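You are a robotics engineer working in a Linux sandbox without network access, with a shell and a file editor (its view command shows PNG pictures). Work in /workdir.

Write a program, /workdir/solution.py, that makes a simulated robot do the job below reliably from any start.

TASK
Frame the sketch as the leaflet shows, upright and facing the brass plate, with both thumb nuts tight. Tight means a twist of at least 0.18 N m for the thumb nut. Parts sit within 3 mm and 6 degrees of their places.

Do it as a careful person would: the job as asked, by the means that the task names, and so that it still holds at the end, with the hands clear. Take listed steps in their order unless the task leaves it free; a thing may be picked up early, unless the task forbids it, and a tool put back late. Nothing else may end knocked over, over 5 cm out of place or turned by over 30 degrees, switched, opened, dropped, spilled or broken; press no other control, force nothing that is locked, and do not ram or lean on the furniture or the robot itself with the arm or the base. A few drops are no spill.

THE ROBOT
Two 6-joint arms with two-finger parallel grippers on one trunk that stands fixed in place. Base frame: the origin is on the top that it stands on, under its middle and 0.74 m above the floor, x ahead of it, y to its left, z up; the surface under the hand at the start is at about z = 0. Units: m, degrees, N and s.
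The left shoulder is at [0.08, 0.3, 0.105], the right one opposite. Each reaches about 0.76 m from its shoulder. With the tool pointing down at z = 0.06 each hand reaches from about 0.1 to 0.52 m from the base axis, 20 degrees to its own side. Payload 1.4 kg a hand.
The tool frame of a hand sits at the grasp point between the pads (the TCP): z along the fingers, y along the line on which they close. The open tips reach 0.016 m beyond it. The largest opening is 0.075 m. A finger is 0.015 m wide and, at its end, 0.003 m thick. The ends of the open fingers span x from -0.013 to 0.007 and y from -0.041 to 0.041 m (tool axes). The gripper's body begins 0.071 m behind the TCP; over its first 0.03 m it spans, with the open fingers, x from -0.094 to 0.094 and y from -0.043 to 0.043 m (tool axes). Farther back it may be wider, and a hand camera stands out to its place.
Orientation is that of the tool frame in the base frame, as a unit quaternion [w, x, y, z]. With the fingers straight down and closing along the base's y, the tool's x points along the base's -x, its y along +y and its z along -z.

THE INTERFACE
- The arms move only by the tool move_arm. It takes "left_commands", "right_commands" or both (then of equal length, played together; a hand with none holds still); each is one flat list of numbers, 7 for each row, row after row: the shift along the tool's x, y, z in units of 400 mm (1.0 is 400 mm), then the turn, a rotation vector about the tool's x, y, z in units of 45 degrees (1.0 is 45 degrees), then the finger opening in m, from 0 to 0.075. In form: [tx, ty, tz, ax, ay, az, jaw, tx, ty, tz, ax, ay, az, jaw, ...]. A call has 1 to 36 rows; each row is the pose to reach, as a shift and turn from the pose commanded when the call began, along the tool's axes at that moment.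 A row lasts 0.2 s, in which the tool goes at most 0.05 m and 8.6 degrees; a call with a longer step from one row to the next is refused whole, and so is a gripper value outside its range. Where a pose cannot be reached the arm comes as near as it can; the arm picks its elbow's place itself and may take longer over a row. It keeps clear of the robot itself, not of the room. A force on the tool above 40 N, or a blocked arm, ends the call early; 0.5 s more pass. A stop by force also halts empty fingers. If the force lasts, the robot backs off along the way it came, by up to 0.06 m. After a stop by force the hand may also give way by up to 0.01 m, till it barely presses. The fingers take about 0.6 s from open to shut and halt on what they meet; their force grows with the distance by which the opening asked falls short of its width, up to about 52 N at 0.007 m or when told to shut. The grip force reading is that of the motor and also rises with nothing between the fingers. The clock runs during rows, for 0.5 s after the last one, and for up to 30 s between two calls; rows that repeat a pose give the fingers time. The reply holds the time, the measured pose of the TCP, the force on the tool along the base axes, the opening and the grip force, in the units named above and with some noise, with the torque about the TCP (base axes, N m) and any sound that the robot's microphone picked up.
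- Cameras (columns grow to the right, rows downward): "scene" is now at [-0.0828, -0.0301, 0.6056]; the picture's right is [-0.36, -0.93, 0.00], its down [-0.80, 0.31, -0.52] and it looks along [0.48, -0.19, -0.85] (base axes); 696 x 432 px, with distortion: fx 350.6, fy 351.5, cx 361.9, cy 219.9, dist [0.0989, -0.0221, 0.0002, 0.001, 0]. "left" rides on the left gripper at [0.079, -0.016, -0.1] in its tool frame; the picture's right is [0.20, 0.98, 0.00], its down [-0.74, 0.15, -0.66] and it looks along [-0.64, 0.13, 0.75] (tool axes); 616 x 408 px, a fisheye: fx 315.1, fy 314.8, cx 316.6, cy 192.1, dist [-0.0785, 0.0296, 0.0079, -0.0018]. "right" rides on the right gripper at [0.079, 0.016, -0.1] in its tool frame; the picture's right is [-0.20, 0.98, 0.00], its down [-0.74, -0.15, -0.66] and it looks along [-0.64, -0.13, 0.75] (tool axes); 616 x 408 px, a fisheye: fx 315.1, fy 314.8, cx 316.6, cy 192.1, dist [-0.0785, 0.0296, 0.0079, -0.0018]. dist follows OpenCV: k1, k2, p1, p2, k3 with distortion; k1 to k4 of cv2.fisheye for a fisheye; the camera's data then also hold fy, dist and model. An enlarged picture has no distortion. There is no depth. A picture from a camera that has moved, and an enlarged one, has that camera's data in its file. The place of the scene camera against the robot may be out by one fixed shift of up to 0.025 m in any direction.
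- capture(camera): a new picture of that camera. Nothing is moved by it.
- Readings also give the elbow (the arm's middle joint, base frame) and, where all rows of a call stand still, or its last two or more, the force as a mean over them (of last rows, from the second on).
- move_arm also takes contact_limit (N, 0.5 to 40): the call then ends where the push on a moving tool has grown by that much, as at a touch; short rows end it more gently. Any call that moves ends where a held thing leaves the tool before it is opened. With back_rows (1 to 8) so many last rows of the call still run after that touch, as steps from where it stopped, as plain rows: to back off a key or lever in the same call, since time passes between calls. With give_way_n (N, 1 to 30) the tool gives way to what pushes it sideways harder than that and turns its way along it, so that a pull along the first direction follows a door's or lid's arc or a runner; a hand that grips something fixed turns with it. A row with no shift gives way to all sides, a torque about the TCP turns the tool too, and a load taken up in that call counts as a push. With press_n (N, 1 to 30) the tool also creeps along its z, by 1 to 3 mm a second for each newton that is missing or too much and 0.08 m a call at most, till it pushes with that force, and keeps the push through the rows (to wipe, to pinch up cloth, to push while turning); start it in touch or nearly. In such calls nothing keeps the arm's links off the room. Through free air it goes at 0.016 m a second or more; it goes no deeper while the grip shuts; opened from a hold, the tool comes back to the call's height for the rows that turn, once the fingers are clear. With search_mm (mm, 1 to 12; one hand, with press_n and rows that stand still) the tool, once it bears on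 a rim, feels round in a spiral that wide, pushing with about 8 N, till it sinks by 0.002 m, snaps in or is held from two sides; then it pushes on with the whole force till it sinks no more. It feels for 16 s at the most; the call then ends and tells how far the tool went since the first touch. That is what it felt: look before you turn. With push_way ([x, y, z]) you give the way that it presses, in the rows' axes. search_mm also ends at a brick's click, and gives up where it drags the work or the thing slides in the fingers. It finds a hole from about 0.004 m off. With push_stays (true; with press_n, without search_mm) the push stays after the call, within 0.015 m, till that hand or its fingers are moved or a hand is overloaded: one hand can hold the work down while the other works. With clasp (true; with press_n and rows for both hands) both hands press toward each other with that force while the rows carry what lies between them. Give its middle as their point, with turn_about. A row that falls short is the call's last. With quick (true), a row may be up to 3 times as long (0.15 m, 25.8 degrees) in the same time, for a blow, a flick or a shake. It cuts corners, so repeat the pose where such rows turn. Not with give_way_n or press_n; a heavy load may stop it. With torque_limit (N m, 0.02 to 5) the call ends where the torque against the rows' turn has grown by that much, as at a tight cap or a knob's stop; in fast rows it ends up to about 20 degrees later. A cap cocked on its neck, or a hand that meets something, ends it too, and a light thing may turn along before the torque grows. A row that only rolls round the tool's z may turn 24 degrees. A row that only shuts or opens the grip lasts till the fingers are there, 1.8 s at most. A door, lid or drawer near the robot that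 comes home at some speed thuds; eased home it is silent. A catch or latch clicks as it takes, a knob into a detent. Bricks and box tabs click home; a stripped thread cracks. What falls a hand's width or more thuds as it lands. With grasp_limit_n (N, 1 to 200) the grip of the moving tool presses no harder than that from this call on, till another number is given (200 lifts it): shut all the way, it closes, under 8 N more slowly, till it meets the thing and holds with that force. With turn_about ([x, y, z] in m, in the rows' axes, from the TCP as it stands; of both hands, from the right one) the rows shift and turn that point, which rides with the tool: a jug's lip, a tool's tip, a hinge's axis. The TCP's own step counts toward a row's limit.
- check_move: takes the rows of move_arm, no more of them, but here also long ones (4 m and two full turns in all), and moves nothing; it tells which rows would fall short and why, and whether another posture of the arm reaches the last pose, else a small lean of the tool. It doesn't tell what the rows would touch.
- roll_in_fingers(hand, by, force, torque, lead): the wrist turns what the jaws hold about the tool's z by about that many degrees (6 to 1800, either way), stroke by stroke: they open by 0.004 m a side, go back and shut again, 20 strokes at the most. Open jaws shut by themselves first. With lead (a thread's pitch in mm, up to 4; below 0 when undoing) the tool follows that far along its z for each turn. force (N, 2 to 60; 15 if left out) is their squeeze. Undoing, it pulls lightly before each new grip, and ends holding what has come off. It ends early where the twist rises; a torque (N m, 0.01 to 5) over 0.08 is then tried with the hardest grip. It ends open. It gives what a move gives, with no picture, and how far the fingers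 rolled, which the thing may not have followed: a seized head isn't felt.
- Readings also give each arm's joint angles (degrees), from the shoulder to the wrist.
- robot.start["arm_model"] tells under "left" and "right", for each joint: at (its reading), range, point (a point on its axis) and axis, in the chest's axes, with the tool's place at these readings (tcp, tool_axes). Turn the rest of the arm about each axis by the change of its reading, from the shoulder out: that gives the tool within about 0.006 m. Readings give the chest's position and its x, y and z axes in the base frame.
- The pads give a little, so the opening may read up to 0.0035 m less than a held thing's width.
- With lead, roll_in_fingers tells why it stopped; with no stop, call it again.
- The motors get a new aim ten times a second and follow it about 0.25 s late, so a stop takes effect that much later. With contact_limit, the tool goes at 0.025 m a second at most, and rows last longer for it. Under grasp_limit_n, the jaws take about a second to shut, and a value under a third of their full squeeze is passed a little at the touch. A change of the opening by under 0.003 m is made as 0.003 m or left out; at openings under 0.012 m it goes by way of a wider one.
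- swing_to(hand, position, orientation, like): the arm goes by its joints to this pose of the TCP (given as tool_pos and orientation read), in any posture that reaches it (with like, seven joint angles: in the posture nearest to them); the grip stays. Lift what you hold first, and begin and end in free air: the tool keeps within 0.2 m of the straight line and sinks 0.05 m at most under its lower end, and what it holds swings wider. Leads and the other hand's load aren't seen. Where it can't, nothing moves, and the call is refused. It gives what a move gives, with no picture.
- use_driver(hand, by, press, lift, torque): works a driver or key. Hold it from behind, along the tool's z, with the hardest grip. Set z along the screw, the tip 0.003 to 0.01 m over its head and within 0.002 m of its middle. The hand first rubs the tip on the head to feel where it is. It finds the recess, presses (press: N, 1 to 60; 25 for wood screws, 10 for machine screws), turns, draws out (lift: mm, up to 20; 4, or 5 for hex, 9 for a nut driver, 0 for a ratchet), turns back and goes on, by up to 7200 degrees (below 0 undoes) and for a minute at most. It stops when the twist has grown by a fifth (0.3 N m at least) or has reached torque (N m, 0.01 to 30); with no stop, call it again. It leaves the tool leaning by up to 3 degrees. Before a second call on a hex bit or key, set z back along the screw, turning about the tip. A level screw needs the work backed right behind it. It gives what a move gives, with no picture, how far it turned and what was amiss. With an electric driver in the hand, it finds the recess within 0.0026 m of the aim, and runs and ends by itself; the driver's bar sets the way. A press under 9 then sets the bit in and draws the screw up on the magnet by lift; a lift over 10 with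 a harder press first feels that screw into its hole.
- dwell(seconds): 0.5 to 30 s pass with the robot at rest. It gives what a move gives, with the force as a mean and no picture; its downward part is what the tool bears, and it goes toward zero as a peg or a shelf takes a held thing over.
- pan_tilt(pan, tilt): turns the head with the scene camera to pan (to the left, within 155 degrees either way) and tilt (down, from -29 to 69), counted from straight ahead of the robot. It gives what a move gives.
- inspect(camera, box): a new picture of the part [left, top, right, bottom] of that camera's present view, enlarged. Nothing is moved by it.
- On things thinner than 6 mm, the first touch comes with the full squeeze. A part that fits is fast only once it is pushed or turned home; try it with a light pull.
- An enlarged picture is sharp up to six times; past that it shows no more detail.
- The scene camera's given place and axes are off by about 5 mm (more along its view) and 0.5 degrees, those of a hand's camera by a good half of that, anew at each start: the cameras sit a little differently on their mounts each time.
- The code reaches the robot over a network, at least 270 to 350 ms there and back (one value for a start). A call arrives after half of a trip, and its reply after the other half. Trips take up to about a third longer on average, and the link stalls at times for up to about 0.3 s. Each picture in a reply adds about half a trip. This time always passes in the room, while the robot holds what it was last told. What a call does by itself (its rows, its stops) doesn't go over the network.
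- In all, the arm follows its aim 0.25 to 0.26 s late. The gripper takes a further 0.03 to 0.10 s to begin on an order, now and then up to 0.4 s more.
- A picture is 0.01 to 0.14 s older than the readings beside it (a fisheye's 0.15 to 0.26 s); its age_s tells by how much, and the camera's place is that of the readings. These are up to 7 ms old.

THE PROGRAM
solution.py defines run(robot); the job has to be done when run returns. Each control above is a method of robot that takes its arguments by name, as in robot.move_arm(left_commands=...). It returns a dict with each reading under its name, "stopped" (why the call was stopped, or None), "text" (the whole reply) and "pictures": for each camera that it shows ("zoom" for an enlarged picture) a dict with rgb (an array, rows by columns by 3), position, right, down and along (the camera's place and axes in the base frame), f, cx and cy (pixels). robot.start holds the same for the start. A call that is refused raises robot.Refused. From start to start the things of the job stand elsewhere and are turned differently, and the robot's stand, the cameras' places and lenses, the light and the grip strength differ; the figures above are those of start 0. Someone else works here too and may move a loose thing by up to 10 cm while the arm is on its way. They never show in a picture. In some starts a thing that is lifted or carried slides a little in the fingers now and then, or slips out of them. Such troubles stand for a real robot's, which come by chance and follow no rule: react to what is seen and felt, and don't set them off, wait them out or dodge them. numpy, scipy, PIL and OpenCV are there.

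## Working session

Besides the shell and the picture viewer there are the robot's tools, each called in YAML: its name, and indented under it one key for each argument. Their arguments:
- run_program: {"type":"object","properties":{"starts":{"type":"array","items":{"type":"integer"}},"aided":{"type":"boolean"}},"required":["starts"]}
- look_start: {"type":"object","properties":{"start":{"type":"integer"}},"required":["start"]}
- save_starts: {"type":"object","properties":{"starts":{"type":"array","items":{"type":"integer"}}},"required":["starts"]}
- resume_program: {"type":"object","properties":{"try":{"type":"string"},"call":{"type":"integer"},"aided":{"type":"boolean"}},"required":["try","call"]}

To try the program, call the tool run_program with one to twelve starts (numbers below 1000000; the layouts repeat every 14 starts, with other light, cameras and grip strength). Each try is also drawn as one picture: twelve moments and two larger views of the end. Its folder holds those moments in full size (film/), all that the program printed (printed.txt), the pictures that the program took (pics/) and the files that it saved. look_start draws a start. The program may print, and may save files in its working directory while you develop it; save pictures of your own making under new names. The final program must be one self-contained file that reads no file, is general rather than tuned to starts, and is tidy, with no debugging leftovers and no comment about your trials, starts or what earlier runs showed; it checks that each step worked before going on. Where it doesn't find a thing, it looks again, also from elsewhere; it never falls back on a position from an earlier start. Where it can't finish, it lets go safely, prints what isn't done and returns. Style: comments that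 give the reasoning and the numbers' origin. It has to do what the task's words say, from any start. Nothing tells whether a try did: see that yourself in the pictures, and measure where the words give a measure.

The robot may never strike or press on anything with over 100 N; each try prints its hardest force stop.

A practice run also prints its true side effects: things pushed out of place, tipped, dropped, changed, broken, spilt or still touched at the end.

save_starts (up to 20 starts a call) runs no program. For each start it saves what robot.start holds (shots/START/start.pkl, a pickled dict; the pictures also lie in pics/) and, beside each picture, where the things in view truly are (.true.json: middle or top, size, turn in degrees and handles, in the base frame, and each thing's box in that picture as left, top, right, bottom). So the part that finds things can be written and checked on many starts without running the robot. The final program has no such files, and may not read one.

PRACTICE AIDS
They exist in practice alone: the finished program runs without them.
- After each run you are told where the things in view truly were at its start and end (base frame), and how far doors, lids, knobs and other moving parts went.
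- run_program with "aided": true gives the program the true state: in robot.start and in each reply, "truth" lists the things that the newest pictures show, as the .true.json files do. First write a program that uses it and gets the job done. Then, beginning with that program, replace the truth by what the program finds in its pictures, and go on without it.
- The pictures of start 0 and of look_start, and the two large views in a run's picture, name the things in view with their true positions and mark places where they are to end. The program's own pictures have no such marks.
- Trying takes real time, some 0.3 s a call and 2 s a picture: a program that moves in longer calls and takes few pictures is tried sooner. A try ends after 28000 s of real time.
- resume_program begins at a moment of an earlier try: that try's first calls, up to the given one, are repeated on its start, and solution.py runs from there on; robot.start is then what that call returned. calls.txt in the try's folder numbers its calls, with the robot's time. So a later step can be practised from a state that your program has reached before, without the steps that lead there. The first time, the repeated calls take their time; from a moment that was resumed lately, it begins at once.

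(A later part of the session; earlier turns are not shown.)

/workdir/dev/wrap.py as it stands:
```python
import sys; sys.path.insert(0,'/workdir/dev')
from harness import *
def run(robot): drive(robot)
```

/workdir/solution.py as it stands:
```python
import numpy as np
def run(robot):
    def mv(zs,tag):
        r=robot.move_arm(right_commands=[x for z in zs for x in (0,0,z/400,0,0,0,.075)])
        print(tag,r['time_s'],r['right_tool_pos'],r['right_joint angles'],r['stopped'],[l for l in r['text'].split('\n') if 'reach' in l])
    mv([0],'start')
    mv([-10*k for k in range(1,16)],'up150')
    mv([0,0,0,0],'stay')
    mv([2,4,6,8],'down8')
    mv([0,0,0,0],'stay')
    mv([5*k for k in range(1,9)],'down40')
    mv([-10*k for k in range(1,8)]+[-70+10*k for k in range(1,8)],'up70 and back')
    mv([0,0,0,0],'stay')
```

```bash
cd /workdir && cat src/00_head* src/30_belief* src/40_pictures*
```

```text
"""Frames the sketch as the leaflet shows: both sides onto the base's rods with their grooves inward, the sketch,
the mount and the pane into the grooves from back to front, then the top rail and the two thumb nuts.

The parts are found by their colours and measured by laying their edges on enlarged pictures. The right arm does
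the work, and the left one only brings it what lies beyond its reach. Each part is measured in the fingers and
again in its seat; after a setback the hand backs off, looks anew and repeats the step.
"""

import contextlib
import functools
import itertools
from dataclasses import dataclass

import cv2
import numpy as np
from scipy.ndimage import gaussian_filter1d
from scipy.spatial.distance import cdist
from scipy.spatial.transform import Rotation
# ---------------------------------------------------------------- what is where
# The readings are several degrees and millimetres off, and the parts fit within one millimetre.
# So one Kalman filter holds the errors of arms and cameras together with the parts' poses.
# Everything that has a pose is a node: locate() gives that pose and how it moves with the state.

def spread(shift_mm, turn_deg):
    """Six standard deviations for a pose."""
    return np.r_[np.broadcast_to(shift_mm, 3) * MM, np.broadcast_to(turn_deg, 3) * DEG]


class Belief:
    def __init__(self):
        self.x, self.P = np.zeros(0), np.zeros((0, 0))

    def add(self, sigmas):
        block = slice(len(self.x), len(self.x) + len(sigmas))
        self.x, self.P = np.pad(self.x, (0, len(sigmas))), np.pad(self.P, (0, len(sigmas)))
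        self.loosen(block, sigmas)
        return block

    def loosen(self, block, sigmas):
        self.P[block, block] += np.diag(np.square(sigmas))

    def fade(self, block, keep, sigmas):
        """Keeps that share of what is known of the block and draws the rest anew."""
        keep = np.broadcast_to(keep, len(sigmas))
        self.x[block] *= keep
        self.P[block] *= keep[:, None]
        self.P[:, block] *= keep
        self.loosen(block, sigmas * np.sqrt(1 - keep ** 2))

    def update(self, node, viewer, misfit):
        """misfit(pose of node as viewer sees it) gives residuals of unit spread and their slopes."""
        prior = self.x.copy()
        for _ in range(3):
            M, H = relation(node, viewer)
            residuals, slopes = misfit(M)
            weight = slopes.T @ slopes
            gain = self.P @ H.T @ np.linalg.inv(np.eye(6) + weight @ H @ self.P @ H.T)
            self.x = prior + gain @ (weight @ H @ (self.x - prior) - slopes.T @ residuals)
        self.P -= gain @ weight @ H @ self.P
        self.P = (self.P + self.P.T) / 2


def relation(node, viewer):
    """The node's pose in the viewer's axes, and how the state moves it along its own axes."""
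    (M, J), (V, K) = node.locate(), viewer.locate()
    return inv(V) @ M, adjoint(inv(M)) @ (J - K)


class Node:
    """Something that rides on a parent node. The table is the node without a parent."""

    def __init__(self, belief, parent=None, local=np.eye(4), sigmas=np.zeros(6)):
        self.belief, self.parent, self.local = belief, parent, local
        self.block = belief.add(sigmas)

    def locate(self):
        if self.parent is None:
            return np.eye(4), np.zeros((6, len(self.belief.x)))
        M, J = self.parent.locate()
        M = M @ self.local @ step(self.belief.x[self.block])
        J[:, self.block] += adjoint(M)
        return M, J

    @property
    def pose(self):
        return self.locate()[0]

    def seen_from(self, viewer):
        return inv(viewer.pose) @ self.pose

    def doubt(self, viewer):
        """Covariance of the pose relative to the viewer, along the node's own axes."""
        H = relation(self, viewer)[1]
        return H @ self.belief.P @ H.T

    def put(self, parent, local, sigmas=np.zeros(6)):
        """Starts anew from a guess."""
        self.parent, self.local = parent, local
        self.belief.fade(self.block, 0.0, sigmas)

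    def hand_to(self, parent, twin=np.eye(4)):
        """Rides on that parent from now on, without moving. A twin gives a symmetric part other axes."""
        belief = self.belief
        M, H = relation(self, parent)
        self.parent, self.local, H = parent, M @ twin, adjoint(inv(twin)) @ H
        belief.x[self.block] = 0
        belief.P[self.block] = H @ belief.P
        belief.P[:, self.block] = belief.P @ H.T

    def loosen(self, sigmas, axes=np.eye(4)):
        """It may have moved by that much, along axes that are given in its own."""
        root = adjoint(axes) * sigmas
        self.belief.P[self.block, self.block] += root @ root.T


class Tool(Node):
    """The true tool frame: each joint is off by a constant, by sag under load,
    by a bend that changes slowly with the posture, and by its play."""
    PLAY, BEND = np.full(6, 0.1 * DEG), np.full(6, 0.2 * DEG)

    def __init__(self, belief, hand):
        self.belief, self.hand = belief, hand
        self.q = None
        self.foot = belief.add(spread(12, (1, 1, 0.3)))
        self.offset = belief.add(np.array([1.5, 1.5, 1.5, 3, 3, 3]) * DEG)
        self.sag = belief.add(np.array([0, 0.1, 0.1, 0.3, 0.3, 0.3]) * DEG)   # per N m
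        self.bend, self.play = belief.add(self.BEND), belief.add(self.PLAY)

    def read(self, q):
        if self.q is not None:
            moved = np.abs(q - self.q) / DEG
            self.belief.fade(self.play, np.exp(-moved / 2), self.PLAY)
            self.belief.fade(self.bend, np.exp(-(moved + moved[1:4].mean()) / 80), self.BEND)
        self.q = q

    def unsettle(self):
        self.belief.loosen(self.bend, 2 * self.BEND)

    def error(self, q):
        x = self.belief.x
        return x[self.offset] + x[self.bend] + x[self.play] + x[self.sag] * gravity_load(link_frames(self.hand, q))

    def frames(self, q):
        """The true frames of links and tool at the readings q."""
        return step(self.belief.x[self.foot]) @ link_frames(self.hand, q + self.error(q))

    def readings_for(self, M):
        """The readings at which the tool truly has the poses M."""
        true = inverse(self.hand, inv(step(self.belief.x[self.foot])) @ M)
        return true - self.error(true - self.belief.x[self.offset])

    def locate(self):
        frames = self.frames(self.q)
        twists = joint_twists(frames)
        J = np.zeros((6, len(self.belief.x)))
        J[:, self.foot] = np.eye(6)
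        J[:, self.offset] = J[:, self.bend] = J[:, self.play] = twists
        J[:, self.sag] = twists * gravity_load(frames)
        return frames[6], J


class Part(Node):
    """lift is the fingers' last stretch down to it, and its first way up."""

    def __init__(self, belief, name, shape, grips=(), lift=0.04, mass=0.04):
        super().__init__(belief)
        self.name, self.shape, self.grips, self.lift, self.mass = name, shape, grips, lift, mass
        self.turns = 0.0   # of a nut on its rod

    @property
    def found(self):
        return self.parent is not None and (not isinstance(self.parent, Part) or self.parent.found)

    @property
    def heavy(self):
        return self.mass > 0.2

    def rest(self, M):
        """The pose M, moved over the table's origin."""
        return shift(*-apply(M, self.shape.middle)[:2]) @ M

    def slide(self, mm, degrees):
        """It may have moved that far over the table."""
        self.loosen(spread((mm, mm, 0.1), (0.05, 0.05, degrees)), pose(self.pose[:3, :3].T, self.shape.middle))

    def corners(self):
        return apply(self.pose, np.vstack([box_corners(*box) for box in self.shape.hull]))
# ---------------------------------------------------------------- pictures

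def project(lens, P):
    """Pixels of points given in the camera's axes."""
    z = np.maximum(P[..., 2], 1e-3)
    x, y, k = P[..., 0] / z, P[..., 1] / z, lens.get("dist")
    if lens.get("model") == "fisheye":
        r = norm(P[..., :2]) + 1e-12
        angle = np.arctan2(r, P[..., 2])
        a = np.minimum(angle, 1.5) ** 2
        scale = angle * (1 + a * (k[0] + a * (k[1] + a * (k[2] + a * k[3])))) / r
        x, y = P[..., 0] * scale, P[..., 1] * scale
    elif k is not None:
        a = np.minimum(x * x + y * y, 3.0)
        scale = 1 + a * (k[0] + a * (k[1] + a * k[4]))
        x, y = (x * scale + 2 * k[2] * x * y + k[3] * (a + 2 * x * x),
                y * scale + 2 * k[3] * x * y + k[2] * (a + 2 * y * y))
    # Whole pictures count cx and cy from the first pixel's corner, enlarged ones from its middle.
    uv = np.stack([lens["cx"] + lens["f"] * x, lens["cy"] + lens.get("fy", lens["f"]) * y], -1)
    return uv if k is None else uv - 0.5


def given_pose(data):
    u, _, vt = np.linalg.svd(np.array([data["right"], data["down"], data["along"]]).T)
    return pose(u @ vt, data["position"])


class Lens:
    """A camera's optics and frame size."""

    def __init__(self, data):
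        self.data, self.size = data, np.array(data["rgb"].shape[1::-1])

    def pixels(self, M, points):
        return project(self.data, apply(M, points))

    def shows(self, M, points, border=5):
        P = apply(M, points)
        uv = project(self.data, P)
        # The fisheye's corners are black from about 62 degrees off its axis.
        return (uv > border).all(-1) & (uv < self.size - 1 - border).all(-1) & (P[..., 2] > 0.5 * norm(P))

    def slopes(self, M, points):
        """How the pixels move with a small move of the part: (n, 2, 6)."""
        moved = self.pixels(np.array([M @ step(d) for d in 1e-5 * np.eye(6)]), points)
        return np.moveaxis(moved - self.pixels(M, points), 0, -1) / 1e-5


class Picture(Lens):
    """Colours are logarithms, so that neither the light's strength nor its cast matters."""

    def __init__(self, data, camera):
        super().__init__(data)
        self.camera = camera
        self.plain = cv2.GaussianBlur(data["rgb"].astype(np.float32), (0, 0), 0.6)
        self.log = np.log(self.plain + 8)
        red, green, blue = cv2.split(self.log)
        # Hue counts double, since shadows hardly change it.
        self.channels = cv2.merge([(red + green + blue) / 3, 2 * (red - green), 1.2 * (green - blue)])
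        smooth = cv2.GaussianBlur(self.channels, (0, 0), 1.0)
        self.gradient = [cv2.Sobel(smooth, -1, *order) / 8 for order in ((1, 0), (0, 1))]
        self.grain = max(float(np.median(norm(self.gradient[0][::4, ::4]))), 0.002)

    def lookup(self, image, uv):
        u, v = np.moveaxis(np.clip(np.rint(uv), 0, self.size - 1).astype(int), -1, 0)
        return image[..., v, u]

    def colours(self):
        """For each material, how much each pixel looks like it (0 to 1), judged against the bare table."""
        red, green, blue = cv2.split(cv2.GaussianBlur(self.log, (0, 0), 0.6) - self.camera.table_colour)
        redness, yellowness = red - green, green - blue

        def ramp(value, start, end):
            return np.clip((value - start) / (end - start), 0, 1)

        golden = ramp(yellowness - 1.3 * np.maximum(redness, 0.1), 0.1, 0.3)
        return {"brass": golden * ramp(redness, 0.02, 0.08),
                "wood": ramp(redness, 0.07, 0.14) * (1 - golden),
                "slate": ramp(yellowness, -0.01, -0.05) * ramp(green, -0.1, -0.25) * ramp(abs(redness), 0.12, 0.07)}

    def edge_distances(self):
        """For eight directions of the normal, each pixel's distance to such an edge."""
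        gx, gy = self.gradient
        xx, yy, xy = (np.einsum("ijk,ijk->ij", a, b) for a, b in ((gx, gx), (gy, gy), (gx, gy)))
        strength = np.sqrt(np.hypot(xx - yy, 2 * xy))
        direction = np.arctan2(2 * xy, xx - yy) / 2 / np.pi * 8
        edge = (strength > 3.5 * self.grain) & (strength > 0.7 * cv2.dilate(strength, np.ones((3, 3))))
        off = [~(edge & (abs((direction - k + 4) % 8 - 4) < 0.9)) for k in range(8)]
        return np.array([cv2.distanceTransform(mask.astype(np.uint8), cv2.DIST_L2, 3) for mask in off])

    def nearest_edges(self, uv, normals, reach):
        """Offset along each normal to the likeliest edge within reach, and a weight for its strength."""
        offsets, rows = np.arange(-reach - 5, reach + 5.01, 0.5), np.arange(len(uv))

        def slopes(image):
            profile = 0
            for along in (-3, -1.5, 0, 1.5, 3):
                start = uv + along * normals[:, ::-1] * (1, -1)
                line = (start[:, None] + offsets[:, None] * normals[:, None]).astype(np.float32)
                profile = profile + cv2.remap(image, line, None, cv2.INTER_LINEAR, borderMode=cv2.BORDER_REPLICATE)
            return norm(gaussian_filter1d(profile / 5, 1.6, axis=1, order=1)) * 2

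        slope = slopes(self.channels) / self.grain
        peak = (slope >= np.roll(slope, 1, 1)) & (slope > np.roll(slope, -1, 1)) & (abs(offsets) <= reach)
        best = (peak * np.minimum(slope, 8 + slope / 8) * np.exp(-(offsets / reach) ** 2)).argmax(1)
        weight = np.clip((slope[rows, best] - 1.5) / 2.5, 0, 1) * peak[rows, best]
        # The logarithm draws a blurred edge toward its dark side; its true place shows in the plain values.
        slope, best = slopes(self.plain), np.clip(best, 5, len(offsets) - 6)
        for _ in range(3):
            best = best + np.argmax([slope[rows, best + k] for k in (-1, 0, 1)], 0) - 1
        before, here, after = (slope[rows, best + k] for k in (-1, 0, 1))
        between_samples = (before - after) / np.minimum(before - 2 * here + after, -1e-6) / 4
        return offsets[best] + np.clip(between_samples, -0.25, 0.25), weight


def behind_boxes(points, eye, boxes):
    """Whether the line from each point to the eye passes through a box; a box doesn't hide its own edges."""
    rays = eye - points
    rays[abs(rays) < 1e-9] = 1e-9
    hidden = np.zeros(len(points), bool)
    for lo, hi in boxes:
        a, b = (lo + 0.2 * MM - points) / rays, (hi - 0.2 * MM - points) / rays
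        enter, leave = np.minimum(a, b).max(1), np.maximum(a, b).min(1)
        hidden |= (leave > np.maximum(enter, 0)) & (enter < 1)
    return hidden


def behind_balls(points, eye, balls):
    rays, centres = points - eye, balls[:, :3] - eye
    length = norm(rays)[:, None]
    along = np.clip(rays @ centres.T / length, 0, length)
    return ((centres ** 2).sum(1) - 2 * along * (rays @ centres.T / length) + along ** 2 < balls[:, 3] ** 2).any(1)


# ---------------------------------------------------------------- matching a shape to a picture

class Match:
    """Lays a part's edges on a picture. M is the part's pose in the camera's axes;
    hidden(points in the camera's axes) tells what other things cover."""

    def __init__(self, picture, shape, M, hidden):
        self.picture, self.shape, self.M = picture, shape, M
        eye = inv(M)[:3, 3]
        samples = shape.edges_from(eye)
        samples = samples[picture.shows(M, samples[:, :3])]
        per_mm = norm(self.runs(samples))
        spacing = np.clip(per_mm.sum() / 400, 2.5, 8)
        samples = samples[np.diff(np.cumsum(per_mm) // spacing, prepend=0) > 0]
        covered = behind_boxes(samples[:, :3], eye, shape.boxes) | hidden(apply(M, samples[:, :3]))
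        self.samples = samples[~covered]
        self.points = self.samples[:, :3]
        self.lengths = np.maximum(norm(self.runs(self.samples)), spacing)
        # Edges that fall nearly on one line in the picture share one vote.
        uv, normals = picture.pixels(M, self.points), self.normals()
        apart = uv[:, None] - uv
        across = abs(np.einsum("ijk,ik->ij", apart, normals))
        along = np.maximum(1 - norm(apart) / 10, 0) * (across < 2.5) * (abs(normals @ normals.T) > 0.9)
        self.votes = (along * (self.samples[:, 12, None] == self.samples[:, 12])).sum(1) / np.maximum(along.sum(1), 1e-9)

    @staticmethod
    def all_in_view(shape, M):
        points = shape.edges_from(inv(M)[:3, 3])[:, :3]
        return points[~behind_boxes(points, inv(M)[:3, 3], shape.boxes)]

    def runs(self, samples):
        ends = [self.picture.pixels(self.M, samples[:, :3] + k * MM * samples[:, 3:6]) for k in (-0.5, 0.5)]
        return ends[1] - ends[0]

    def normals(self):
        runs = self.runs(self.samples)
        return runs[:, ::-1] * (-1, 1) / (norm(runs)[:, None] + 1e-9)

    def guesses(self, doubt, hidden, count=4):
        """A few likely poses: random tries within the doubt, narrowed round by round about the best."""
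        picture, rng = self.picture, np.random.default_rng(0)
        chosen = np.unique(np.linspace(0, len(self.points) - 1, 160).astype(int))
        inner = self.inner_points(hidden)
        points = np.vstack([self.points[chosen], inner])
        direction = np.rint(heading(self.normals()[chosen]) / np.pi * 8).astype(int) % 8
        root = np.linalg.cholesky(doubt + 1e-12 * np.eye(6))
        slopes = picture.slopes(self.M, points) @ root
        variances, modes = np.linalg.eigh(np.einsum("nij,nik->jk", slopes, slopes) / len(points))
        sizes = np.sqrt(np.maximum(variances, 1e-6))       # pixels moved by one standard deviation
        if sizes.max() < 1:
            return [self.M]
        start, slopes = picture.pixels(self.M, points), (slopes @ modes).reshape(-1, 6)
        tries, tolerance, n = rng.normal(size=(2500, 6)) * 1.4, max(sizes.max() / 3, 1.2), len(chosen)
        while True:
            uv = start + (tries @ slopes.T).reshape(len(tries), -1, 2)
            inside = ((uv > 0) & (uv < picture.size)).all(-1)
            u, v = np.moveaxis(np.clip(np.rint(uv[:, :n]), 0, picture.size - 1).astype(int), -1, 0)
            near = 1 / (1 + (picture.edge_distances[direction, v, u] / tolerance) ** 2)
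            merit = np.average(np.where(inside[:, :n], near, 0.35), 1, self.votes[chosen]) - 0.003 * (tries ** 2).sum(1)
            if len(inner):
                coloured = picture.lookup(picture.colours[self.shape.colour], uv[:, n:])
                merit += 0.7 * np.where(inside[:, n:], coloured, 0.6).mean(1)
            last, best = tolerance < 1.5, []
            order = tries[np.argsort(-merit)[:600]]
            while len(order) and len(best) < (count if last else 25):
                best.append(order[0])
                order = order[norm((order - order[0]) * sizes) > (2.5 if last else 0.8 * tolerance)]
            if last:
                return [self.M @ step(root @ modes @ z) for z in best]
            tolerance /= 1.8
            jitter = rng.normal(size=(50, len(best), 6)) * np.minimum(1.2 * tolerance / sizes, 0.6)
            jitter[0] = 0
            tries = (np.array(best) + jitter).reshape(-1, 6)

    def inner_points(self, hidden):
        """Points within the part that should show its colour."""
        if self.shape.colour is None:
            return np.zeros((0, 3))
        lo, hi = self.shape.boxes[0]
        points = lo + (hi - lo) * np.random.default_rng(0).uniform(0.05, 0.95, (60, 3))
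        return points[self.picture.shows(self.M, points) & ~hidden(apply(self.M, points))]

    def colour_share(self, hidden):
        uv = self.picture.pixels(self.M, self.inner_points(hidden))
        return self.picture.lookup(self.picture.colours[self.shape.colour], uv).mean() if len(uv) > 5 else 1.0

    def marks_seen(self):
        if len(self.shape.brass_marks) == 0:
            return 0.0
        uv = self.picture.pixels(self.M, self.shape.brass_marks)
        return self.picture.lookup(self.picture.colours["brass"], uv).mean()

    def convinces(self, hidden):
        """Long edges still fit a part that has moved along them, so the edges across each axis have to fit too."""
        across = self.votes[:, None] * (1 - self.samples[:, 3:6] ** 2)
        pinned = (across.sum(0) < 12) | (self.fits @ across > 0.2 * across.sum(0))
        return pinned.all() and self.quality + 0.5 * min(self.colour_share(hidden), 0.4) > 0.65 and self.surprise < 45

    def refine(self, expected, doubt):
        """Gauss-Newton on the distances to the nearest edges, with the expected pose as a prior."""
        firmness = np.linalg.inv(doubt + 1e-12 * np.eye(6))
        edge = np.unique(self.samples[:, 12], return_inverse=True)[1]
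        # Bevels and contact shadows put a whole edge off by about 0.15 mm, however many samples it has.
        bias = 0.25 + 0.15 * MM * self.picture.data["f"] / norm(apply(self.M, self.points))
        for reach in (5, 4, 3, 2.5):
            uv, self.normal = self.picture.pixels(self.M, self.points), self.normals()
            offset, strength = self.picture.nearest_edges(uv, self.normal, reach)
            self.target = uv + offset[:, None] * self.normal
            for _ in range(2):
                fits = self.votes ** 2 * strength / (1 + (self.distances(self.M) / (bias + reach / 8)) ** 2) ** 2
                self.weight = np.sqrt(fits / (0.5 + np.bincount(edge, fits)[edge] * bias ** 2 / 2))
                residuals, slopes = self.misfit(self.M)
                pull = firmness @ unstep(inv(expected) @ self.M)
                self.M = self.M @ step(-np.linalg.solve(slopes.T @ slopes + firmness, slopes.T @ residuals + pull))
        moved = unstep(inv(expected) @ self.M)
        self.surprise = moved @ firmness @ moved
        self.fits = strength * np.exp(-0.5 * (self.distances(self.M) / (bias + 0.5)) ** 2)
        self.quality = np.average(self.fits, weights=self.votes)
        self.explained = ((self.fits - 0.4) * self.votes * self.lengths).sum()   # pixels of edge found, less those missed
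        return self

    def distances(self, M):
        return ((self.picture.pixels(M, self.points) - self.target) * self.normal).sum(1)

    def misfit(self, M):
        slopes = np.einsum("ni,nij->nj", self.normal, self.picture.slopes(M, self.points))
        return self.weight * self.distances(M), self.weight[:, None] * slopes


def best_match(picture, shape, M, doubt, hidden):
    """The best fit near the expected pose M, or None if too little of the part is in view."""
    first = Match(picture, shape, M, hidden)
    if len(first.points) < 12:
        return None
    matches = [Match(picture, shape, guess, hidden) for guess in first.guesses(doubt, hidden)]
    matches = [match.refine(M, doubt) for match in matches if len(match.points) >= 12]
    return max(matches, key=lambda match: match.quality - 0.004 * match.surprise, default=None)
```

```bash
cd /workdir && cat dev/build.py dev/harness.py dev/ed.py; cat dev/sm dev/ll dev/v; ls dev; ls runs 2>/dev/null | tail -3; ls | head -30; free -m
```

```text
import glob,sys,ast
code='\n\n'.join(open(f).read().rstrip('\n')+'\n' for f in sorted(glob.glob('/workdir/src/*.py')))
open('/workdir/dev/main.py','w').write(code)
def strip(code):
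    drop=set()
    for n in ast.walk(ast.parse(code)):
        if isinstance(n,ast.Expr) and isinstance(n.value,ast.Call) and getattr(n.value.func,'id','')=='log':
            drop|=set(range(n.lineno,n.end_lineno+1))
    out=''.join(l for i,l in enumerate(code.splitlines(True),1) if i not in drop)
    assert 'fmt(' not in out
    compile(out,'solution','exec')
    return out
open('/workdir/dev/final.py','w').write(strip(code))
if 'final' in sys.argv: open('/workdir/solution.py','w').write(strip(code))
if 'wrap' in sys.argv: open('/workdir/solution.py','w').write(open('/workdir/dev/wrap.py').read())
"""dev wrapper: logs to log.txt, saves overlays, checkpoints"""
import sys,pickle,time,os,traceback
sys.path.insert(0,'/workdir/dev')
import main; from main import *; from dbg import overlay
np.set_printoptions(suppress=True,linewidth=200,precision=2)
class St: calls=0; t0=time.time(); pics=0; truth={}; f=None; n=0; sim=0
def log(*a):
    if St.f is None: St.f=open('log.txt','a')
    print('[%d %.0fs]'%(St.calls,time.time()-St.t0),*a,file=St.f,flush=True)
main.log=log; main.print=lambda *a:None
class Rob:
    def __init__(s,r): s.r=r; s.start=r.start; s.Refused=r.Refused
    def __getattr__(s,n):
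        if n.startswith('__') or n=='r': raise AttributeError(n)
        def f(**k):
            o=getattr(s.r,n)(**k); St.calls+=1
            if o.get('truth'): St.truth=o['truth']
            if n not in('capture','inspect','check_move'):
                t=o['text']
                if o.get('stopped') or n not in('move_arm',) or 'sound' in t or 'out of reach' in t or 'hear' in t: log(n,'|',o.get('stopped'),'|',' ; '.join(l for l in t.split('\n') if not l.startswith(('left_','right_','chest','head','time')))[:400])
            return o
        return f
    def __reduce__(s): return (int,())
def fmt(M):
    d=unstep(M); return '%s %s'%(np.round(d[:3]/MM,1),np.round(d[3:]/DEG,1))
main.fmt=fmt
def save(m,tag):
    os.makedirs('ov',exist_ok=True); St.n+=1
    cv2.imwrite('ov/%04d_%02d_%s.jpg'%(St.calls,St.n%100,tag.replace(' ','')),overlay(m)[:,:,::-1],[1,88])
_bm=main.best_match; _me=Scene.measure; _cf=Scene.confirm
def bm(p,sh,M,S,h):
    m=_bm(p,sh,M,S,h); St.m=m; St.M=M; St.h=h
    if m is not None: St.all.append(m)
    with open('cases.pkl','ab') as f: pickle.dump(dict(call=St.calls,lens={k:v for k,v in p.data.items() if k!='rgb'},colour=p.camera.table_colour,name=St.name,M=M,S=S,cells=[c.cell_contents for c in h.__closure__]),f)
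    return m
St.all=[]; main.best_match=bm
def me(s,pic,part):
    St.all=[]; St.name=part.name; r=_me(s,pic,part); m=St.m
    if len(St.all)>1: log('   WIDER',pic.camera.name,part.name,['q%.2f n%d'%(a.quality,len(a.points)) for a in St.all])
    if m is None: log('   see',pic.camera.name,part.name,'-')
    else: log('   see',pic.camera.name,part.name,r,'n%d q%.2f s%.0f c%.2f'%(len(m.points),m.quality,m.surprise,m.colour_share(St.h)),fmt(inv(St.M)@m.M)); save(m,pic.camera.name+'_'+part.name)
    return r
def cf(s,part,spot,rest,cam):
    St.all=[]; St.name=part.name; r=_cf(s,part,spot,rest,cam); A=sorted(St.all,key=lambda m:-m.explained*(1+m.marks_seen()))
    log('  confirm',cam.name,part.name,r,fmt(spot),'rests',len(rest),' '.join('e%.0f/q%.2f/s%.0f/c%.2f'%(m.explained,m.quality,m.surprise,m.colour_share(St.h)) for m in A[:4]))
    if A: save(A[0],'cf_'+cam.name+'_'+part.name)
    return r
Scene.measure=me; Scene.confirm=cf
def checkpoint(job,name):
    with open('ck_%d_%s.pkl'%(St.calls,name),'wb') as f: pickle.dump((St.calls,job),f)
    log('CHECKPOINT',name)
main.checkpoint=checkpoint
def restore(path,robot):
    St.calls,job=pickle.load(open(path,'rb')); r=Rob(robot)
    job.robot=job.arm.robot=job.idle_arm.robot=r
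    return job
def report(job):
    for p in job.loose+job.sheets:
        if p.found: M=p.pose; log('   at',p.name,np.round(apply(M,[p.shape.size*EZ/2])[0]/MM,1),'yaw %.1f'%(heading(M[:3,0])/DEG),'up',np.round(M[2,:3],2))
        else: log('   MISSING',p.name)
    t=job.arm.tool; x=job.belief.x; log('   cal',x[t.offset]/DEG,x[t.sag]/DEG,x[t.foot]/spread(1,1),x[job.arm.camera.block]/spread(1,1),x[job.head.block]/spread(1,1))
def refresh(job):
    """give a restored job the present shapes and grips"""
    class R: start=pickle.load(open('/workdir/shots/0/start.pkl','rb'))
    new=type(job)(R)
    for a,b in zip(job.loose+job.sheets,new.loose+new.sheets):
        for k,v in b.__dict__.items():
            if k in('shape','grips','lift','mass','rock') or k not in a.__dict__: setattr(a,k,v)
    for a,b in((job,new),(job.arm,new.arm),(job.idle_arm,new.arm)):
        for k,v in b.__dict__.items():
            if k not in a.__dict__: setattr(a,k,v)
    return job
_rs=restore
def restore(path,robot):
    j=_rs(path,robot); j.__class__=getattr(main,'Framer',Handler); return refresh(j)
def drive(robot,ck=None,upto=99,pre=None):
    if ck: j=restore('/workdir/runs/'+ck,robot)
    else:
        j=Framer(Rob(robot)); j.begin(); j.done=0; report(j); checkpoint(j,'survey')
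    if pre: pre(j)
    try:
        for i,(name,*st) in enumerate(j.steps()):
            if j.done<=i<upto:
                log('STEP',name); j.attempt(*st); j.done=i+1; checkpoint(j,'s%d'%j.done)
        log('DONE')
    except Unfinished as e: log('UNFINISHED',e)
    except Exception: log('CRASH',traceback.format_exc())
    if upto==99:
        try: j.withdraw()
        except Exception: log('CRASH',traceback.format_exc())
    return j
def sub(f,a,b,n=1):
    f='/workdir/src/'+f if '/' not in f else f
    import glob; f=glob.glob(f+'*')[0]
    s=open(f).read(); assert s.count(a)>=1,(f,a); assert s.count(a)==n or n==0,('count',s.count(a),a); open(f,'w').write(s.replace(a,b))
def cut(f,a,b,new):
    """replace from start of a up to (not incl.) b; b=None -> end"""
    import glob; f=glob.glob('/workdir/src/'+f+'*')[0]
    s=open(f).read(); i=s.index(a); k=len(s) if b is None else s.index(b,i+1); open(f,'w').write(s[:i]+new+s[k:])
#!/bin/bash
# summary of a run: sm RUN
for d in /workdir/runs/$1_start*; do echo "== $(basename $d): $(grep -E 'STEP' $d/log.txt | sed -E 's/\[([0-9]+) ([0-9]+)s\] STEP (.*)/\1/' | tr '\n' ' ') $(tail -1 $d/log.txt | cut -c1-14)"; grep -E "TROUBLE|UNFIN|CRASH|DONE|move_arm \|" $d/log.txt | cut -c1-${2:-170} | uniq -f2 -c | head -${3:-14}; done
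#!/bin/bash
# newest log from the first line matching $1, without good 'see' lines
d=$(ls -d /workdir/runs/${2:-}* | tail -1); awk -v p="${1:-.}" '$0~p{f=1} f' $d/log.txt | grep -v "see .* True\|see .* -$" | cut -c1-190
#!/usr/bin/env python
# montage of overlay files matching patterns in a run: v RUN cols size pat...
import sys,glob,cv2; sys.path.insert(0,'/workdir/dev')
from viz import sheet
r=sorted(glob.glob('/workdir/runs/'+sys.argv[1]+'*'))[-1]; cols=int(sys.argv[2]); w=int(sys.argv[3]); ims=[]
for p in sys.argv[4:]:
    for f in sorted(glob.glob(r+'/ov/'+p+'*') or glob.glob(r+'/'+p+'*.png')or glob.glob(r+'/'+p+'*.jpg')):
        im=cv2.imread(f)[:,:,::-1].copy(); cv2.putText(im,f.split('/')[-1][:-4],(4,18),0,.6,(255,255,0),2); ims.append(im)
sheet(ims[-cols*4:],'/tmp/a.png',cols,w,int(w*.8)); print(len(ims))
__pycache__
b1.py
b2.py
build.py
cand.py
ctl.py
d1.py
d2.py
dbg.py
dry.py
dryall
ed.py
f1.py
f2.py
f3.py
f4.py
f5.py
f6.py
final.py
geo.py
harness.py
k1.py
k2.py
k3.py
l
layouts.pkl
lint.py
ll
m1.py
m2.py
m3.py
m4.py
main.py
main_old.py
map.py
n1.py
n2.py
n3.py
n3own.py
n4.py
n5.py
n6.py
n7.py
plan.py
plan2.py
plan3.py
plan4.py
resid.py
rob.py
s1.py
s2.py
s3.py
s4.py
sm
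solution_047.py
src_bak_ctx
t1.py
t10.py
t11.py
t12.py
t2.py
t3.py
t4.py
t5.py
t6.py
t7.py
t8.py
t9.py
trk.py
tw.py
v
viz.py
wrap.py
048_start114
048_start115
049_start0
dev
pics
runs
shots
solution.py
src
start0
               total        used        free      shared  buff/cache   available
Mem:            3984         378        3507          13         351        3606
Swap:              0           0           0
```

```bash
cd /workdir && cp -r src dev/src_bak_ctx2 && cat dev/wrap.py; grep -n -B12 -A12 "out of reach" runs/048_start101/log.txt | grep -v "see " | cut -c1-330 | head -50; df -h /workdir | tail -1; du -sh runs
```

```text
import sys; sys.path.insert(0,'/workdir/dev')
from harness import *
def run(robot): drive(robot)
692-[694 1546s]   turned 10 5.67 [0.03, 0.04, 0.02] [0.5, 0.1, 9.2] 0.0246
693-[695 1548s]   turned 10 5.67 [0.02, -0.09, -0.02] [0.3, -0.2, 10.3] 0.0246
694-[696 1550s]   turned 10 5.67 [0.04, -0.2, 0.01] [-0.5, -0.1, 11.1] 0.0246
695-[697 1553s]   turned 10 5.67 [-0.02, -0.05, -0.01] [-0.3, 0.4, 9.7] 0.0246
696-[698 1555s]   turned 10 5.67 [-0.07, -0.16, 0.04] [-0.5, 0.2, 9.2] 0.0246
697-[699 1557s]   turned 10 5.67 [0.02, 0.07, 0.08] [1.1, 0.2, 9.0] 0.0246
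698-[700 1559s]   turned 10 5.67 [0.18, 0.13, 0.03] [1.4, -1.2, 8.6] 0.0246
699-[701 1562s]   turned 10 5.67 [0.21, 0.2, 0.06] [1.4, -0.3, 8.2] 0.0246
700-[702 1564s]   turned 10 5.67 [-0.07, -0.02, 0.09] [0.8, -0.1, 8.9] 0.0243
701-[703 1566s]   turned 10 5.67 [0.0, -0.01, 0.21] [2.1, 0.0, 9.0] 0.0243
702-[704 1568s]   turned 10 5.67 [-0.06, 0.1, 0.38] [1.6, 0.6, 10.3] 0.0243
703-[705 1570s]   turned 0 5.67 [-0.19, 0.07, 0.24] [1.5, -0.7, 0.4] 0.0243
704:[707 1572s] move_arm | None | right hand out of reach, approached as far as the arm can: row 7 (row 7: joint 4 at its end (1 is at the shoulder); short by 0.007 m and 0.0 degrees) ; right joints allow a turn about the tool's z of: [10.0, -180.0]
705-[707 1572s] TROUBLE the arm fell short
706:[709 1573s] move_arm | None | right hand out of reach, approached as far as the arm can: row 1 (row 1: joint 4 at its end (1 is at the shoulder); short by 0.007 m and 1.0 degrees) ; right joints allow a turn about the tool's z of: [10.0, -180.0]
707-[709 1573s] TROUBLE the arm fell short
708:[711 1574s] move_arm | None | right hand out of reach, approached as far as the arm can: row 1 (row 1: joint 4 at its end (1 is at the shoulder); short by 0.009 m and 3.0 degrees) ; right joints allow a turn about the tool's z of: [10.0, -180.0]
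709-[711 1574s] TROUBLE the arm fell short
710:[713 1575s] move_arm | None | right hand out of reach, approached as far as the arm can: row 1 (row 1: joint 4 at its end (1 is at the shoulder); short by 0.007 m and 2.0 degrees) ; right joints allow a turn about the tool's z of: [10.0, -180.0]
711-[713 1575s] TROUBLE the arm fell short
712:[715 1576s] move_arm | None | right hand out of reach, approached as far as the arm can: row 1 (row 1: joint 4 at its end (1 is at the shoulder); short by 0.008 m and 1.0 degrees) ; right joints allow a turn about the tool's z of: [10.0, -180.0]
713-[715 1576s] TROUBLE the arm fell short
714:[717 1577s] move_arm | None | right hand out of reach, approached as far as the arm can: row 1 (row 1: joint 4 at its end (1 is at the shoulder); short by 0.007 m and 2.0 degrees) ; right joints allow a turn about the tool's z of: [10.0, -180.0]
715-[717 1577s] TROUBLE the arm fell short
716:[719 1578s] move_arm | None | right hand out of reach, approached as far as the arm can: row 1 (row 1: joint 4 at its end (1 is at the shoulder); short by 0.007 m and 1.0 degrees) ; right joints allow a turn about the tool's z of: [10.0, -180.0]
717-[719 1578s] TROUBLE the arm fell short
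718:[721 1579s] move_arm | None | right hand out of reach, approached as far as the arm can: row 1 (row 1: joint 4 at its end (1 is at the shoulder); short by 0.009 m and 2.0 degrees) ; right joints allow a turn about the tool's z of: [10.0, -170.0]
719-[721 1579s] TROUBLE the arm fell short
720-[721 1579s] UNFINISHED too many setbacks
/dev/vda        252G  8.9G   73G  11% /
7.4G	runs
```

```bash
cd /workdir && awk '/STEP tightening/{f=1} f' runs/048_start111/log.txt | grep -v "see .* -$" | cut -c1-200 | sed -n '1,400p' | grep -n "turned\|TROUBLE\|stroke\|nut \[" | tail -42; cat dev/tw.py; cat src/10_geometry.py | sed -n 60,147p
```

```text
55:[421 1080s]   turned -160 3.56 [0.0, 0.03, 0.0] [1.3, 1.7, 1.4] 0.0378
58:[422 1082s] nut [-78.7   0.8 135.3] [-0.5 -0.1  0. ] [-1.7 -1.5 -0.5] [ 0.1 -0.4 -0.3]
59:[425 1091s]   turned 160 3.56 [-0.3, 0.13, 0.04] [0.9, 1.7, 0.7] 0.0248
60:[426 1093s]   turned 0 3.56 [-0.12, 0.01, 0.0] [0.6, 0.3, -0.5] 0.0248
61:[429 1097s]   turned -160 4.0 [-0.01, 0.01, -0.01] [0.8, 2.7, 1.0] 0.0378
64:[430 1098s] nut [-78.7   0.8 134.9] [-0.5 -0.1 -0. ] [-0.9 -2.2 -0.6] [ 0.2 -0.3 -0.2]
65:[433 1109s]   turned 160 4.0 [-0.29, 0.11, 0.0] [1.4, 3.2, 3.7] 0.0242
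66:[434 1111s]   turned 0 4.0 [-0.16, 0.04, 0.0] [1.0, 0.7, -0.2] 0.0242
67:[437 1114s]   turned -160 4.44 [-0.02, 0.01, -0.01] [0.1, -2.4, -1.4] 0.0381
70:[438 1116s] nut [-78.7   0.8 134.5] [-0.5 -0.  -0. ] [-0.  -0.5 -0.6] [0.2 0.  0.2]
71:[441 1126s]   turned 160 4.44 [-0.11, 0.04, 0.03] [0.0, -1.5, 0.3] 0.0248
72:[442 1127s]   turned 0 4.44 [-0.08, -0.01, -0.02] [0.4, 1.2, -0.1] 0.0248
73:[445 1131s]   turned -160 4.89 [-0.04, 0.03, -0.01] [0.4, -0.7, 0.0] 0.0378
76:[446 1132s] nut [-78.7   0.9 134. ] [-0.5 -0.   0. ] [-0.2 -1.3 -0.4] [ 0.1 -0.  -0. ]
77:[449 1142s]   turned 160 4.89 [-0.31, 0.15, 0.03] [0.9, 1.9, 1.7] 0.0248
78:[450 1145s]   turned 0 4.89 [-0.09, 0.06, 0.08] [-0.1, 1.2, 0.1] 0.0248
79:[453 1148s]   turned -160 5.33 [-0.02, 0.0, 0.02] [0.7, -0.4, 0.0] 0.0378
82:[454 1149s] nut [-78.6   0.9 133.6] [-0.5 -0.  -0. ] [-0.5 -1.1 -1.1] [ 0.3 -0.   0. ]
83:[457 1159s]   turned 150 5.33 [-0.27, 0.11, 0.03] [-0.1, -0.1, 0.4] 0.0242
84:[458 1161s]   turned 10 5.33 [-0.04, 0.02, 0.0] [-0.3, -0.5, 7.5] 0.0242
85:[459 1164s]   turned 0 5.33 [0.03, -0.03, 0.01] [1.4, 0.1, 0.4] 0.0242
86:[462 1167s]   turned -160 5.78 [0.0, 0.01, -0.03] [-1.2, 0.3, -1.0] 0.0381
89:[463 1168s] nut [-78.6   0.9 133.2] [-0.5 -0.   0. ] [-1.2 -0.4 -0.6] [ 0.1 -0.4  0.1]
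90:[465 1172s]   turned 10 5.78 [-0.06, 0.05, 0.02] [0.0, -1.9, 5.8] 0.0248
91:[466 1174s]   turned 10 5.78 [-0.15, 0.13, 0.03] [0.8, -0.2, 9.3] 0.0248
92:[467 1176s]   turned 10 5.78 [-0.18, 0.18, -0.01] [1.0, 1.6, 9.1] 0.0248
93:[468 1178s]   turned 10 5.78 [-0.17, 0.25, 0.01] [0.3, -1.2, 8.0] 0.0248
94:[469 1180s]   turned 10 5.78 [-0.27, 0.24, 0.04] [2.0, 0.0, 7.7] 0.0248
95:[470 1182s]   turned 10 5.78 [-0.22, 0.22, -0.03] [0.5, -0.9, 6.3] 0.0248
96:[471 1184s]   turned 10 5.78 [0.05, -0.16, -0.01] [-0.5, -0.8, 8.2] 0.0248
97:[472 1186s]   turned 10 5.78 [0.0, 0.01, 0.07] [0.0, -0.9, 7.5] 0.0248
98:[473 1188s]   turned 10 5.78 [-0.01, 0.02, 0.06] [-0.7, -0.8, 8.6] 0.0248
99:[474 1190s]   turned 10 5.78 [0.11, 0.2, 0.13] [0.8, -1.5, 7.7] 0.0248
100:[475 1192s]   turned 10 5.78 [0.09, 0.28, 0.22] [0.9, -0.9, 9.0] 0.0242
101:[476 1194s]   turned 10 5.78 [0.04, -0.01, 0.26] [0.6, -1.0, 7.2] 0.0242
102:[477 1196s]   turned 10 5.78 [0.28, 0.12, 0.27] [1.5, -1.5, 7.7] 0.0242
103:[478 1198s]   turned 10 5.78 [0.39, 0.14, 0.21] [1.9, -1.5, 9.9] 0.0242
104:[479 1200s]   turned 10 5.78 [0.57, -0.1, 0.2] [0.6, -2.1, 8.1] 0.0245
105:[480 1202s]   turned 10 5.78 [0.5, -0.14, 0.17] [-0.2, -1.2, 8.9] 0.0245
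106:[481 1204s]   turned 0 5.78 [0.45, -0.1, 0.16] [0.5, -2.0, -1.1] 0.0245
111:[485 1209s] TROUBLE the base isn't where it was
113:[489 1212s]    WIDER scene thumb nut ['q0.20 n125', 'q0.24 n123']
import glob,re,sys
for r in sys.argv[1:]:
  for d in sorted(glob.glob('/workdir/runs/%s*'%r)):
    try: L=open(d+'/log.txt').read().split('\n')
    except: continue
    tw=[];out=[]
    for l in L:
        m=re.search(r'turned (\d+) ([\d.]+) \[(.*?)\] \[(.*?)\]',l)
        if m and 0<int(m[1])<=10: tw.append((eval(m[3]),eval(m[4])))
        elif tw and 'see scene base' in l and tw[-1][0][2]>.12:
            y=re.findall(r'\[([^\]]*)\]',l)[-1].split()[-1]
            free=[t[0][2] for t in tw[-12:-4]]
            print(d[14:].ljust(13),'free %.2f'%(sum(free)/max(len(free),1)),' '.join('%.2f'%t[0][2] for t in tw[-5:]),'push %.0f'%tw[-1][1][2],'tilt %.2f'%(tw[-1][0][0]**2+tw[-1][0][1]**2)**.5,'yaw',y,'True' in l); tw=[]
    out[:3, :3] = out[3:, 3:] = R
    out[:3, 3:] = np.cross(M[:3, 3], R.T).T
    return out


def on_table(x, y, yaw):
    return shift(x, y) @ spin(2, yaw)


def heading(v):
    return np.arctan2(v[..., 1], v[..., 0])


def norm(v):
    return np.linalg.norm(v, axis=-1)


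def box_corners(lo, hi):
    return np.array(list(itertools.product(*zip(lo, hi))), float)


# ---------------------------------------------------------------- the arm's geometry
# Link lengths and ranges are those of robot.start["arm_model"], with the joints renamed
# (turn, shoulder, elbow, wrist pitch, wrist yaw, roll) and the left arm's mirrored signs undone.

FOOT = {"left": (0.06, 0.3, 0.105), "right": (0.06, -0.3, 0.105)}
LINKS = [((0, 0, 0), 2), ((0.02, 0, 0), 1), ((0, 0, 0.264), 1),
         ((-0.06, 0, 0.245), 1), ((0, 0, 0.074), 0), ((0, 0, 0), 2)]
TCP = np.array([0.044, 0, 0.1663])
Q_LOW = np.array([-148, -88, 26, -88, -88, -118]) * DEG   # elbow: 12 degrees short of straight
Q_HIGH = np.array([148, 118, 175, 88, 88, 118]) * DEG
DOWN = spin(1, np.pi)                                     # fingers down, the camera toward -x


def link_frames(hand, q):
    """Frames of the six links and of the tool, (..., 7, 4, 4)."""
    q, M, frames = np.asarray(q), shift(*FOOT[hand]), []
    for i, (offset, axis) in enumerate(LINKS):
        M = M @ shift(*offset) @ spin(axis, q[..., i])
        frames.append(M)
    return np.stack(frames + [M @ shift(*TCP)], -3)


def forward(hand, q):
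    return link_frames(hand, q)[..., 6, :, :]


def inverse(hand, M):
    """Joint angles (elbow up) for tool poses; out of reach gives a straight elbow, which is out of range."""
    wrist = M[..., :3, 3] - M[..., :3, :3] @ TCP - FOOT[hand]
    turn = heading(wrist)
    R = spin(2, -turn) @ M
    pitch = np.arctan2(R[..., 0, 2], R[..., 2, 2]) % (2 * np.pi)
    yaw = np.arcsin(np.clip(-R[..., 1, 2], -1, 1))
    roll = np.arctan2(R[..., 1, 0], R[..., 1, 1])
    out = norm(wrist[..., :2]) - 0.02 - 0.074 * np.sin(pitch)
    up = wrist[..., 2] - 0.074 * np.cos(pitch)
    a, b = 0.264, np.hypot(0.245, 0.06)
    bend = np.arccos(np.clip((out ** 2 + up ** 2 - a * a - b * b) / (2 * a * b), -1, 1))
    shoulder = np.arctan2(out, up) - np.arctan2(b * np.sin(bend), a + b * np.cos(bend))
    elbow = bend + np.arctan2(0.06, 0.245)
    return np.stack([turn, shoulder, elbow, pitch - shoulder - elbow, yaw, roll], -1)


def range_left(q):
    """How far the tightest joint is from its end."""
    return np.minimum(q - Q_LOW, Q_HIGH - q).min(-1)


def joint_axes(frames):
    return np.stack([frames[..., i, :3, axis] for i, (_, axis) in enumerate(LINKS)], -2)


def joint_twists(frames):
    """6x6: how each joint moves what lies beyond it, as a small move about the origin."""
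    axes = joint_axes(frames)
    return np.hstack([np.cross(frames[:6, :3, 3], axes), axes]).T


def gravity_load(frames):
    """Rough torque of the arm's own weight on each joint (N m); only its trend matters."""
    places, axes = frames[..., :3, 3], joint_axes(frames)
    load = np.zeros(axes.shape[:-1])
    for link, mass in ((1, 1.4), (2, 1.0), (3, 0.8), (5, 0.9)):
        middle = (places[..., link, :] + places[..., link + 1, :]) / 2
        torque = np.cross(middle[..., None, :] - places[..., :link + 1, :], -9.81 * mass * EZ)
        load[..., :link + 1] += (torque * axes[..., :link + 1, :]).sum(-1)
    return load
```

```bash
cd /workdir && for r in runs/048_start*; do echo $r $(grep "settled" $r/log.txt | tail -1 | sed -E 's/.*(\[[^]]*\])$/\1/'); done; grep "settled" runs/048_start101/log.txt | sed -E 's/^(\[[0-9]+).*(\[[^]]*\])$/\1 \2/' | awk 'NR%4==0'; tail -30 runs/048_start101/calls.txt | head -20 | cut -c1-200; python dev/tw.py 048
```

```text
runs/048_start101 [-0.41 -0.12 0.16 -0.23 -0.18 -0.45]
runs/048_start105 [-0.02 0.21 -0.24 -0.1 -0.17 0.17]
runs/048_start106 [ 0.05 -0.03 -0.32 0.17 0.15 0.09]
runs/048_start107 [ 0.07 -0.12 0.15 -0.05 0.23 0.17]
runs/048_start108
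runs/048_start109 [ 0.1 -0.33 -0.14 0.08 -0.04 -0.16]
runs/048_start110 [ 0.02 -0.13 -0.16 -0.02 -0.03 -0. ]
runs/048_start111 [ 0.04 -0.1 -0.51 0.06 -0.02 0.03]
runs/048_start112 [-0.1 -0.13 -0.42 0.36 -0.18 -0.07]
runs/048_start113 [-0.01 0.13 -0.74 0.2 -0.04 0.13]
runs/048_start114 [ 0.03 0.15 -0.53 -0.12 -0.03 -0.11]
runs/048_start115 [ 0.18 0.06 -0.21 0.03 0.05 0.12]
[81 [ 0.02 -0.41  0.09 -0.07  0.02 -0.01]
[87 [ 0.05  0.04 -0.3  -0.07  0.02 -0.01]
[164 [-0.01 -0.11 -0.09 -0.13  0.03  0.  ]
[201 [-0.09 -0.08 -0.09 -0.09  0.03 -0.02]
[367 [-0.06 -0.11 -0.32  0.06  0.04  0.08]
[373 [-0.11 -0.06 -0.23 -0.03  0.05 -0.2 ]
[417 [-0.15 -0.02 -0.27 -0.09 -0.23 -0.19]
[577 [-0.48 -0.12 -0.07 -0.28 -0.18 -0.51]
696 1903.3 s move_arm
697 1905.7 s move_arm
698 1908.2 s move_arm
699 1910.6 s move_arm
700 1913.1 s move_arm
701 1915.6 s move_arm
702 1918.1 s move_arm
703 1920.6 s move_arm
704 1923.1 s move_arm
705 1925.3 s move_arm
706 1927.4 s move_arm
707 1929.8 s move_arm
708 1931.7 s move_arm
709 1933.0 s move_arm
710 1935.0 s move_arm
711 1936.3 s move_arm
712 1938.4 s move_arm
713 1939.7 s move_arm
714 1941.5 s move_arm
715 1942.8 s move_arm
048_start101  free 0.04 0.05 0.08 0.09 0.25 0.38 push 9 tilt 0.33 yaw -0.3 True
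048_start105  free 0.03 0.09 0.18 0.17 0.27 0.37 push 7 tilt 0.21 yaw -0.2 True
048_start105  free 0.04 0.03 0.10 0.10 0.19 0.33 push 9 tilt 0.14 yaw -0.2 True
048_start106  free 0.01 0.03 0.05 0.11 0.26 0.35 push 10 tilt 0.20 yaw -0.2 True
048_start106  free 0.02 0.02 0.01 0.11 0.21 0.48 push 8 tilt 0.01 yaw 0.3 True
048_start109  free 0.05 0.07 0.13 0.20 0.32 0.42 push 10 tilt 0.23 yaw -0.7 True
048_start109  free 0.04 0.04 0.11 0.17 0.32 0.30 push 9 tilt 0.16 yaw -0.7 True
048_start110  free 0.04 0.12 0.07 0.16 0.30 0.42 push 8 tilt 0.16 yaw -1. True
048_start110  free 0.05 0.05 0.03 0.09 0.18 0.37 push 8 tilt 0.38 yaw -0.3 True
048_start111  free 0.09 0.26 0.27 0.21 0.20 0.17 push 9 tilt 0.52 yaw -0.8 False
048_start112  free 0.02 0.06 0.12 0.08 0.19 0.36 push 9 tilt 0.02 yaw -0.2 True
048_start112  free 0.04 0.02 0.05 0.15 0.30 0.50 push 8 tilt 0.07 yaw -0.1 True
048_start113  free 0.04 0.08 0.05 0.12 0.30 0.33 push 10 tilt 0.21 yaw -0.3 True
048_start113  free 0.00 0.09 0.08 0.23 0.32 0.51 push 7 tilt 0.05 yaw -0.5 True
048_start114  free 0.01 0.05 0.06 0.16 0.30 0.44 push 9 tilt 0.13 yaw -0.5 True
048_start114  free 0.02 0.07 0.07 0.08 0.27 0.32 push 10 tilt 0.13 yaw 0.2 True
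048_start115  free 0.02 0.03 0.14 0.20 0.28 0.34 push 10 tilt 0.16 yaw -0.6 True
048_start115  free -0.02 -0.03 0.03 0.07 0.10 0.33 push 8 tilt 0.13 yaw 0.1 True
```

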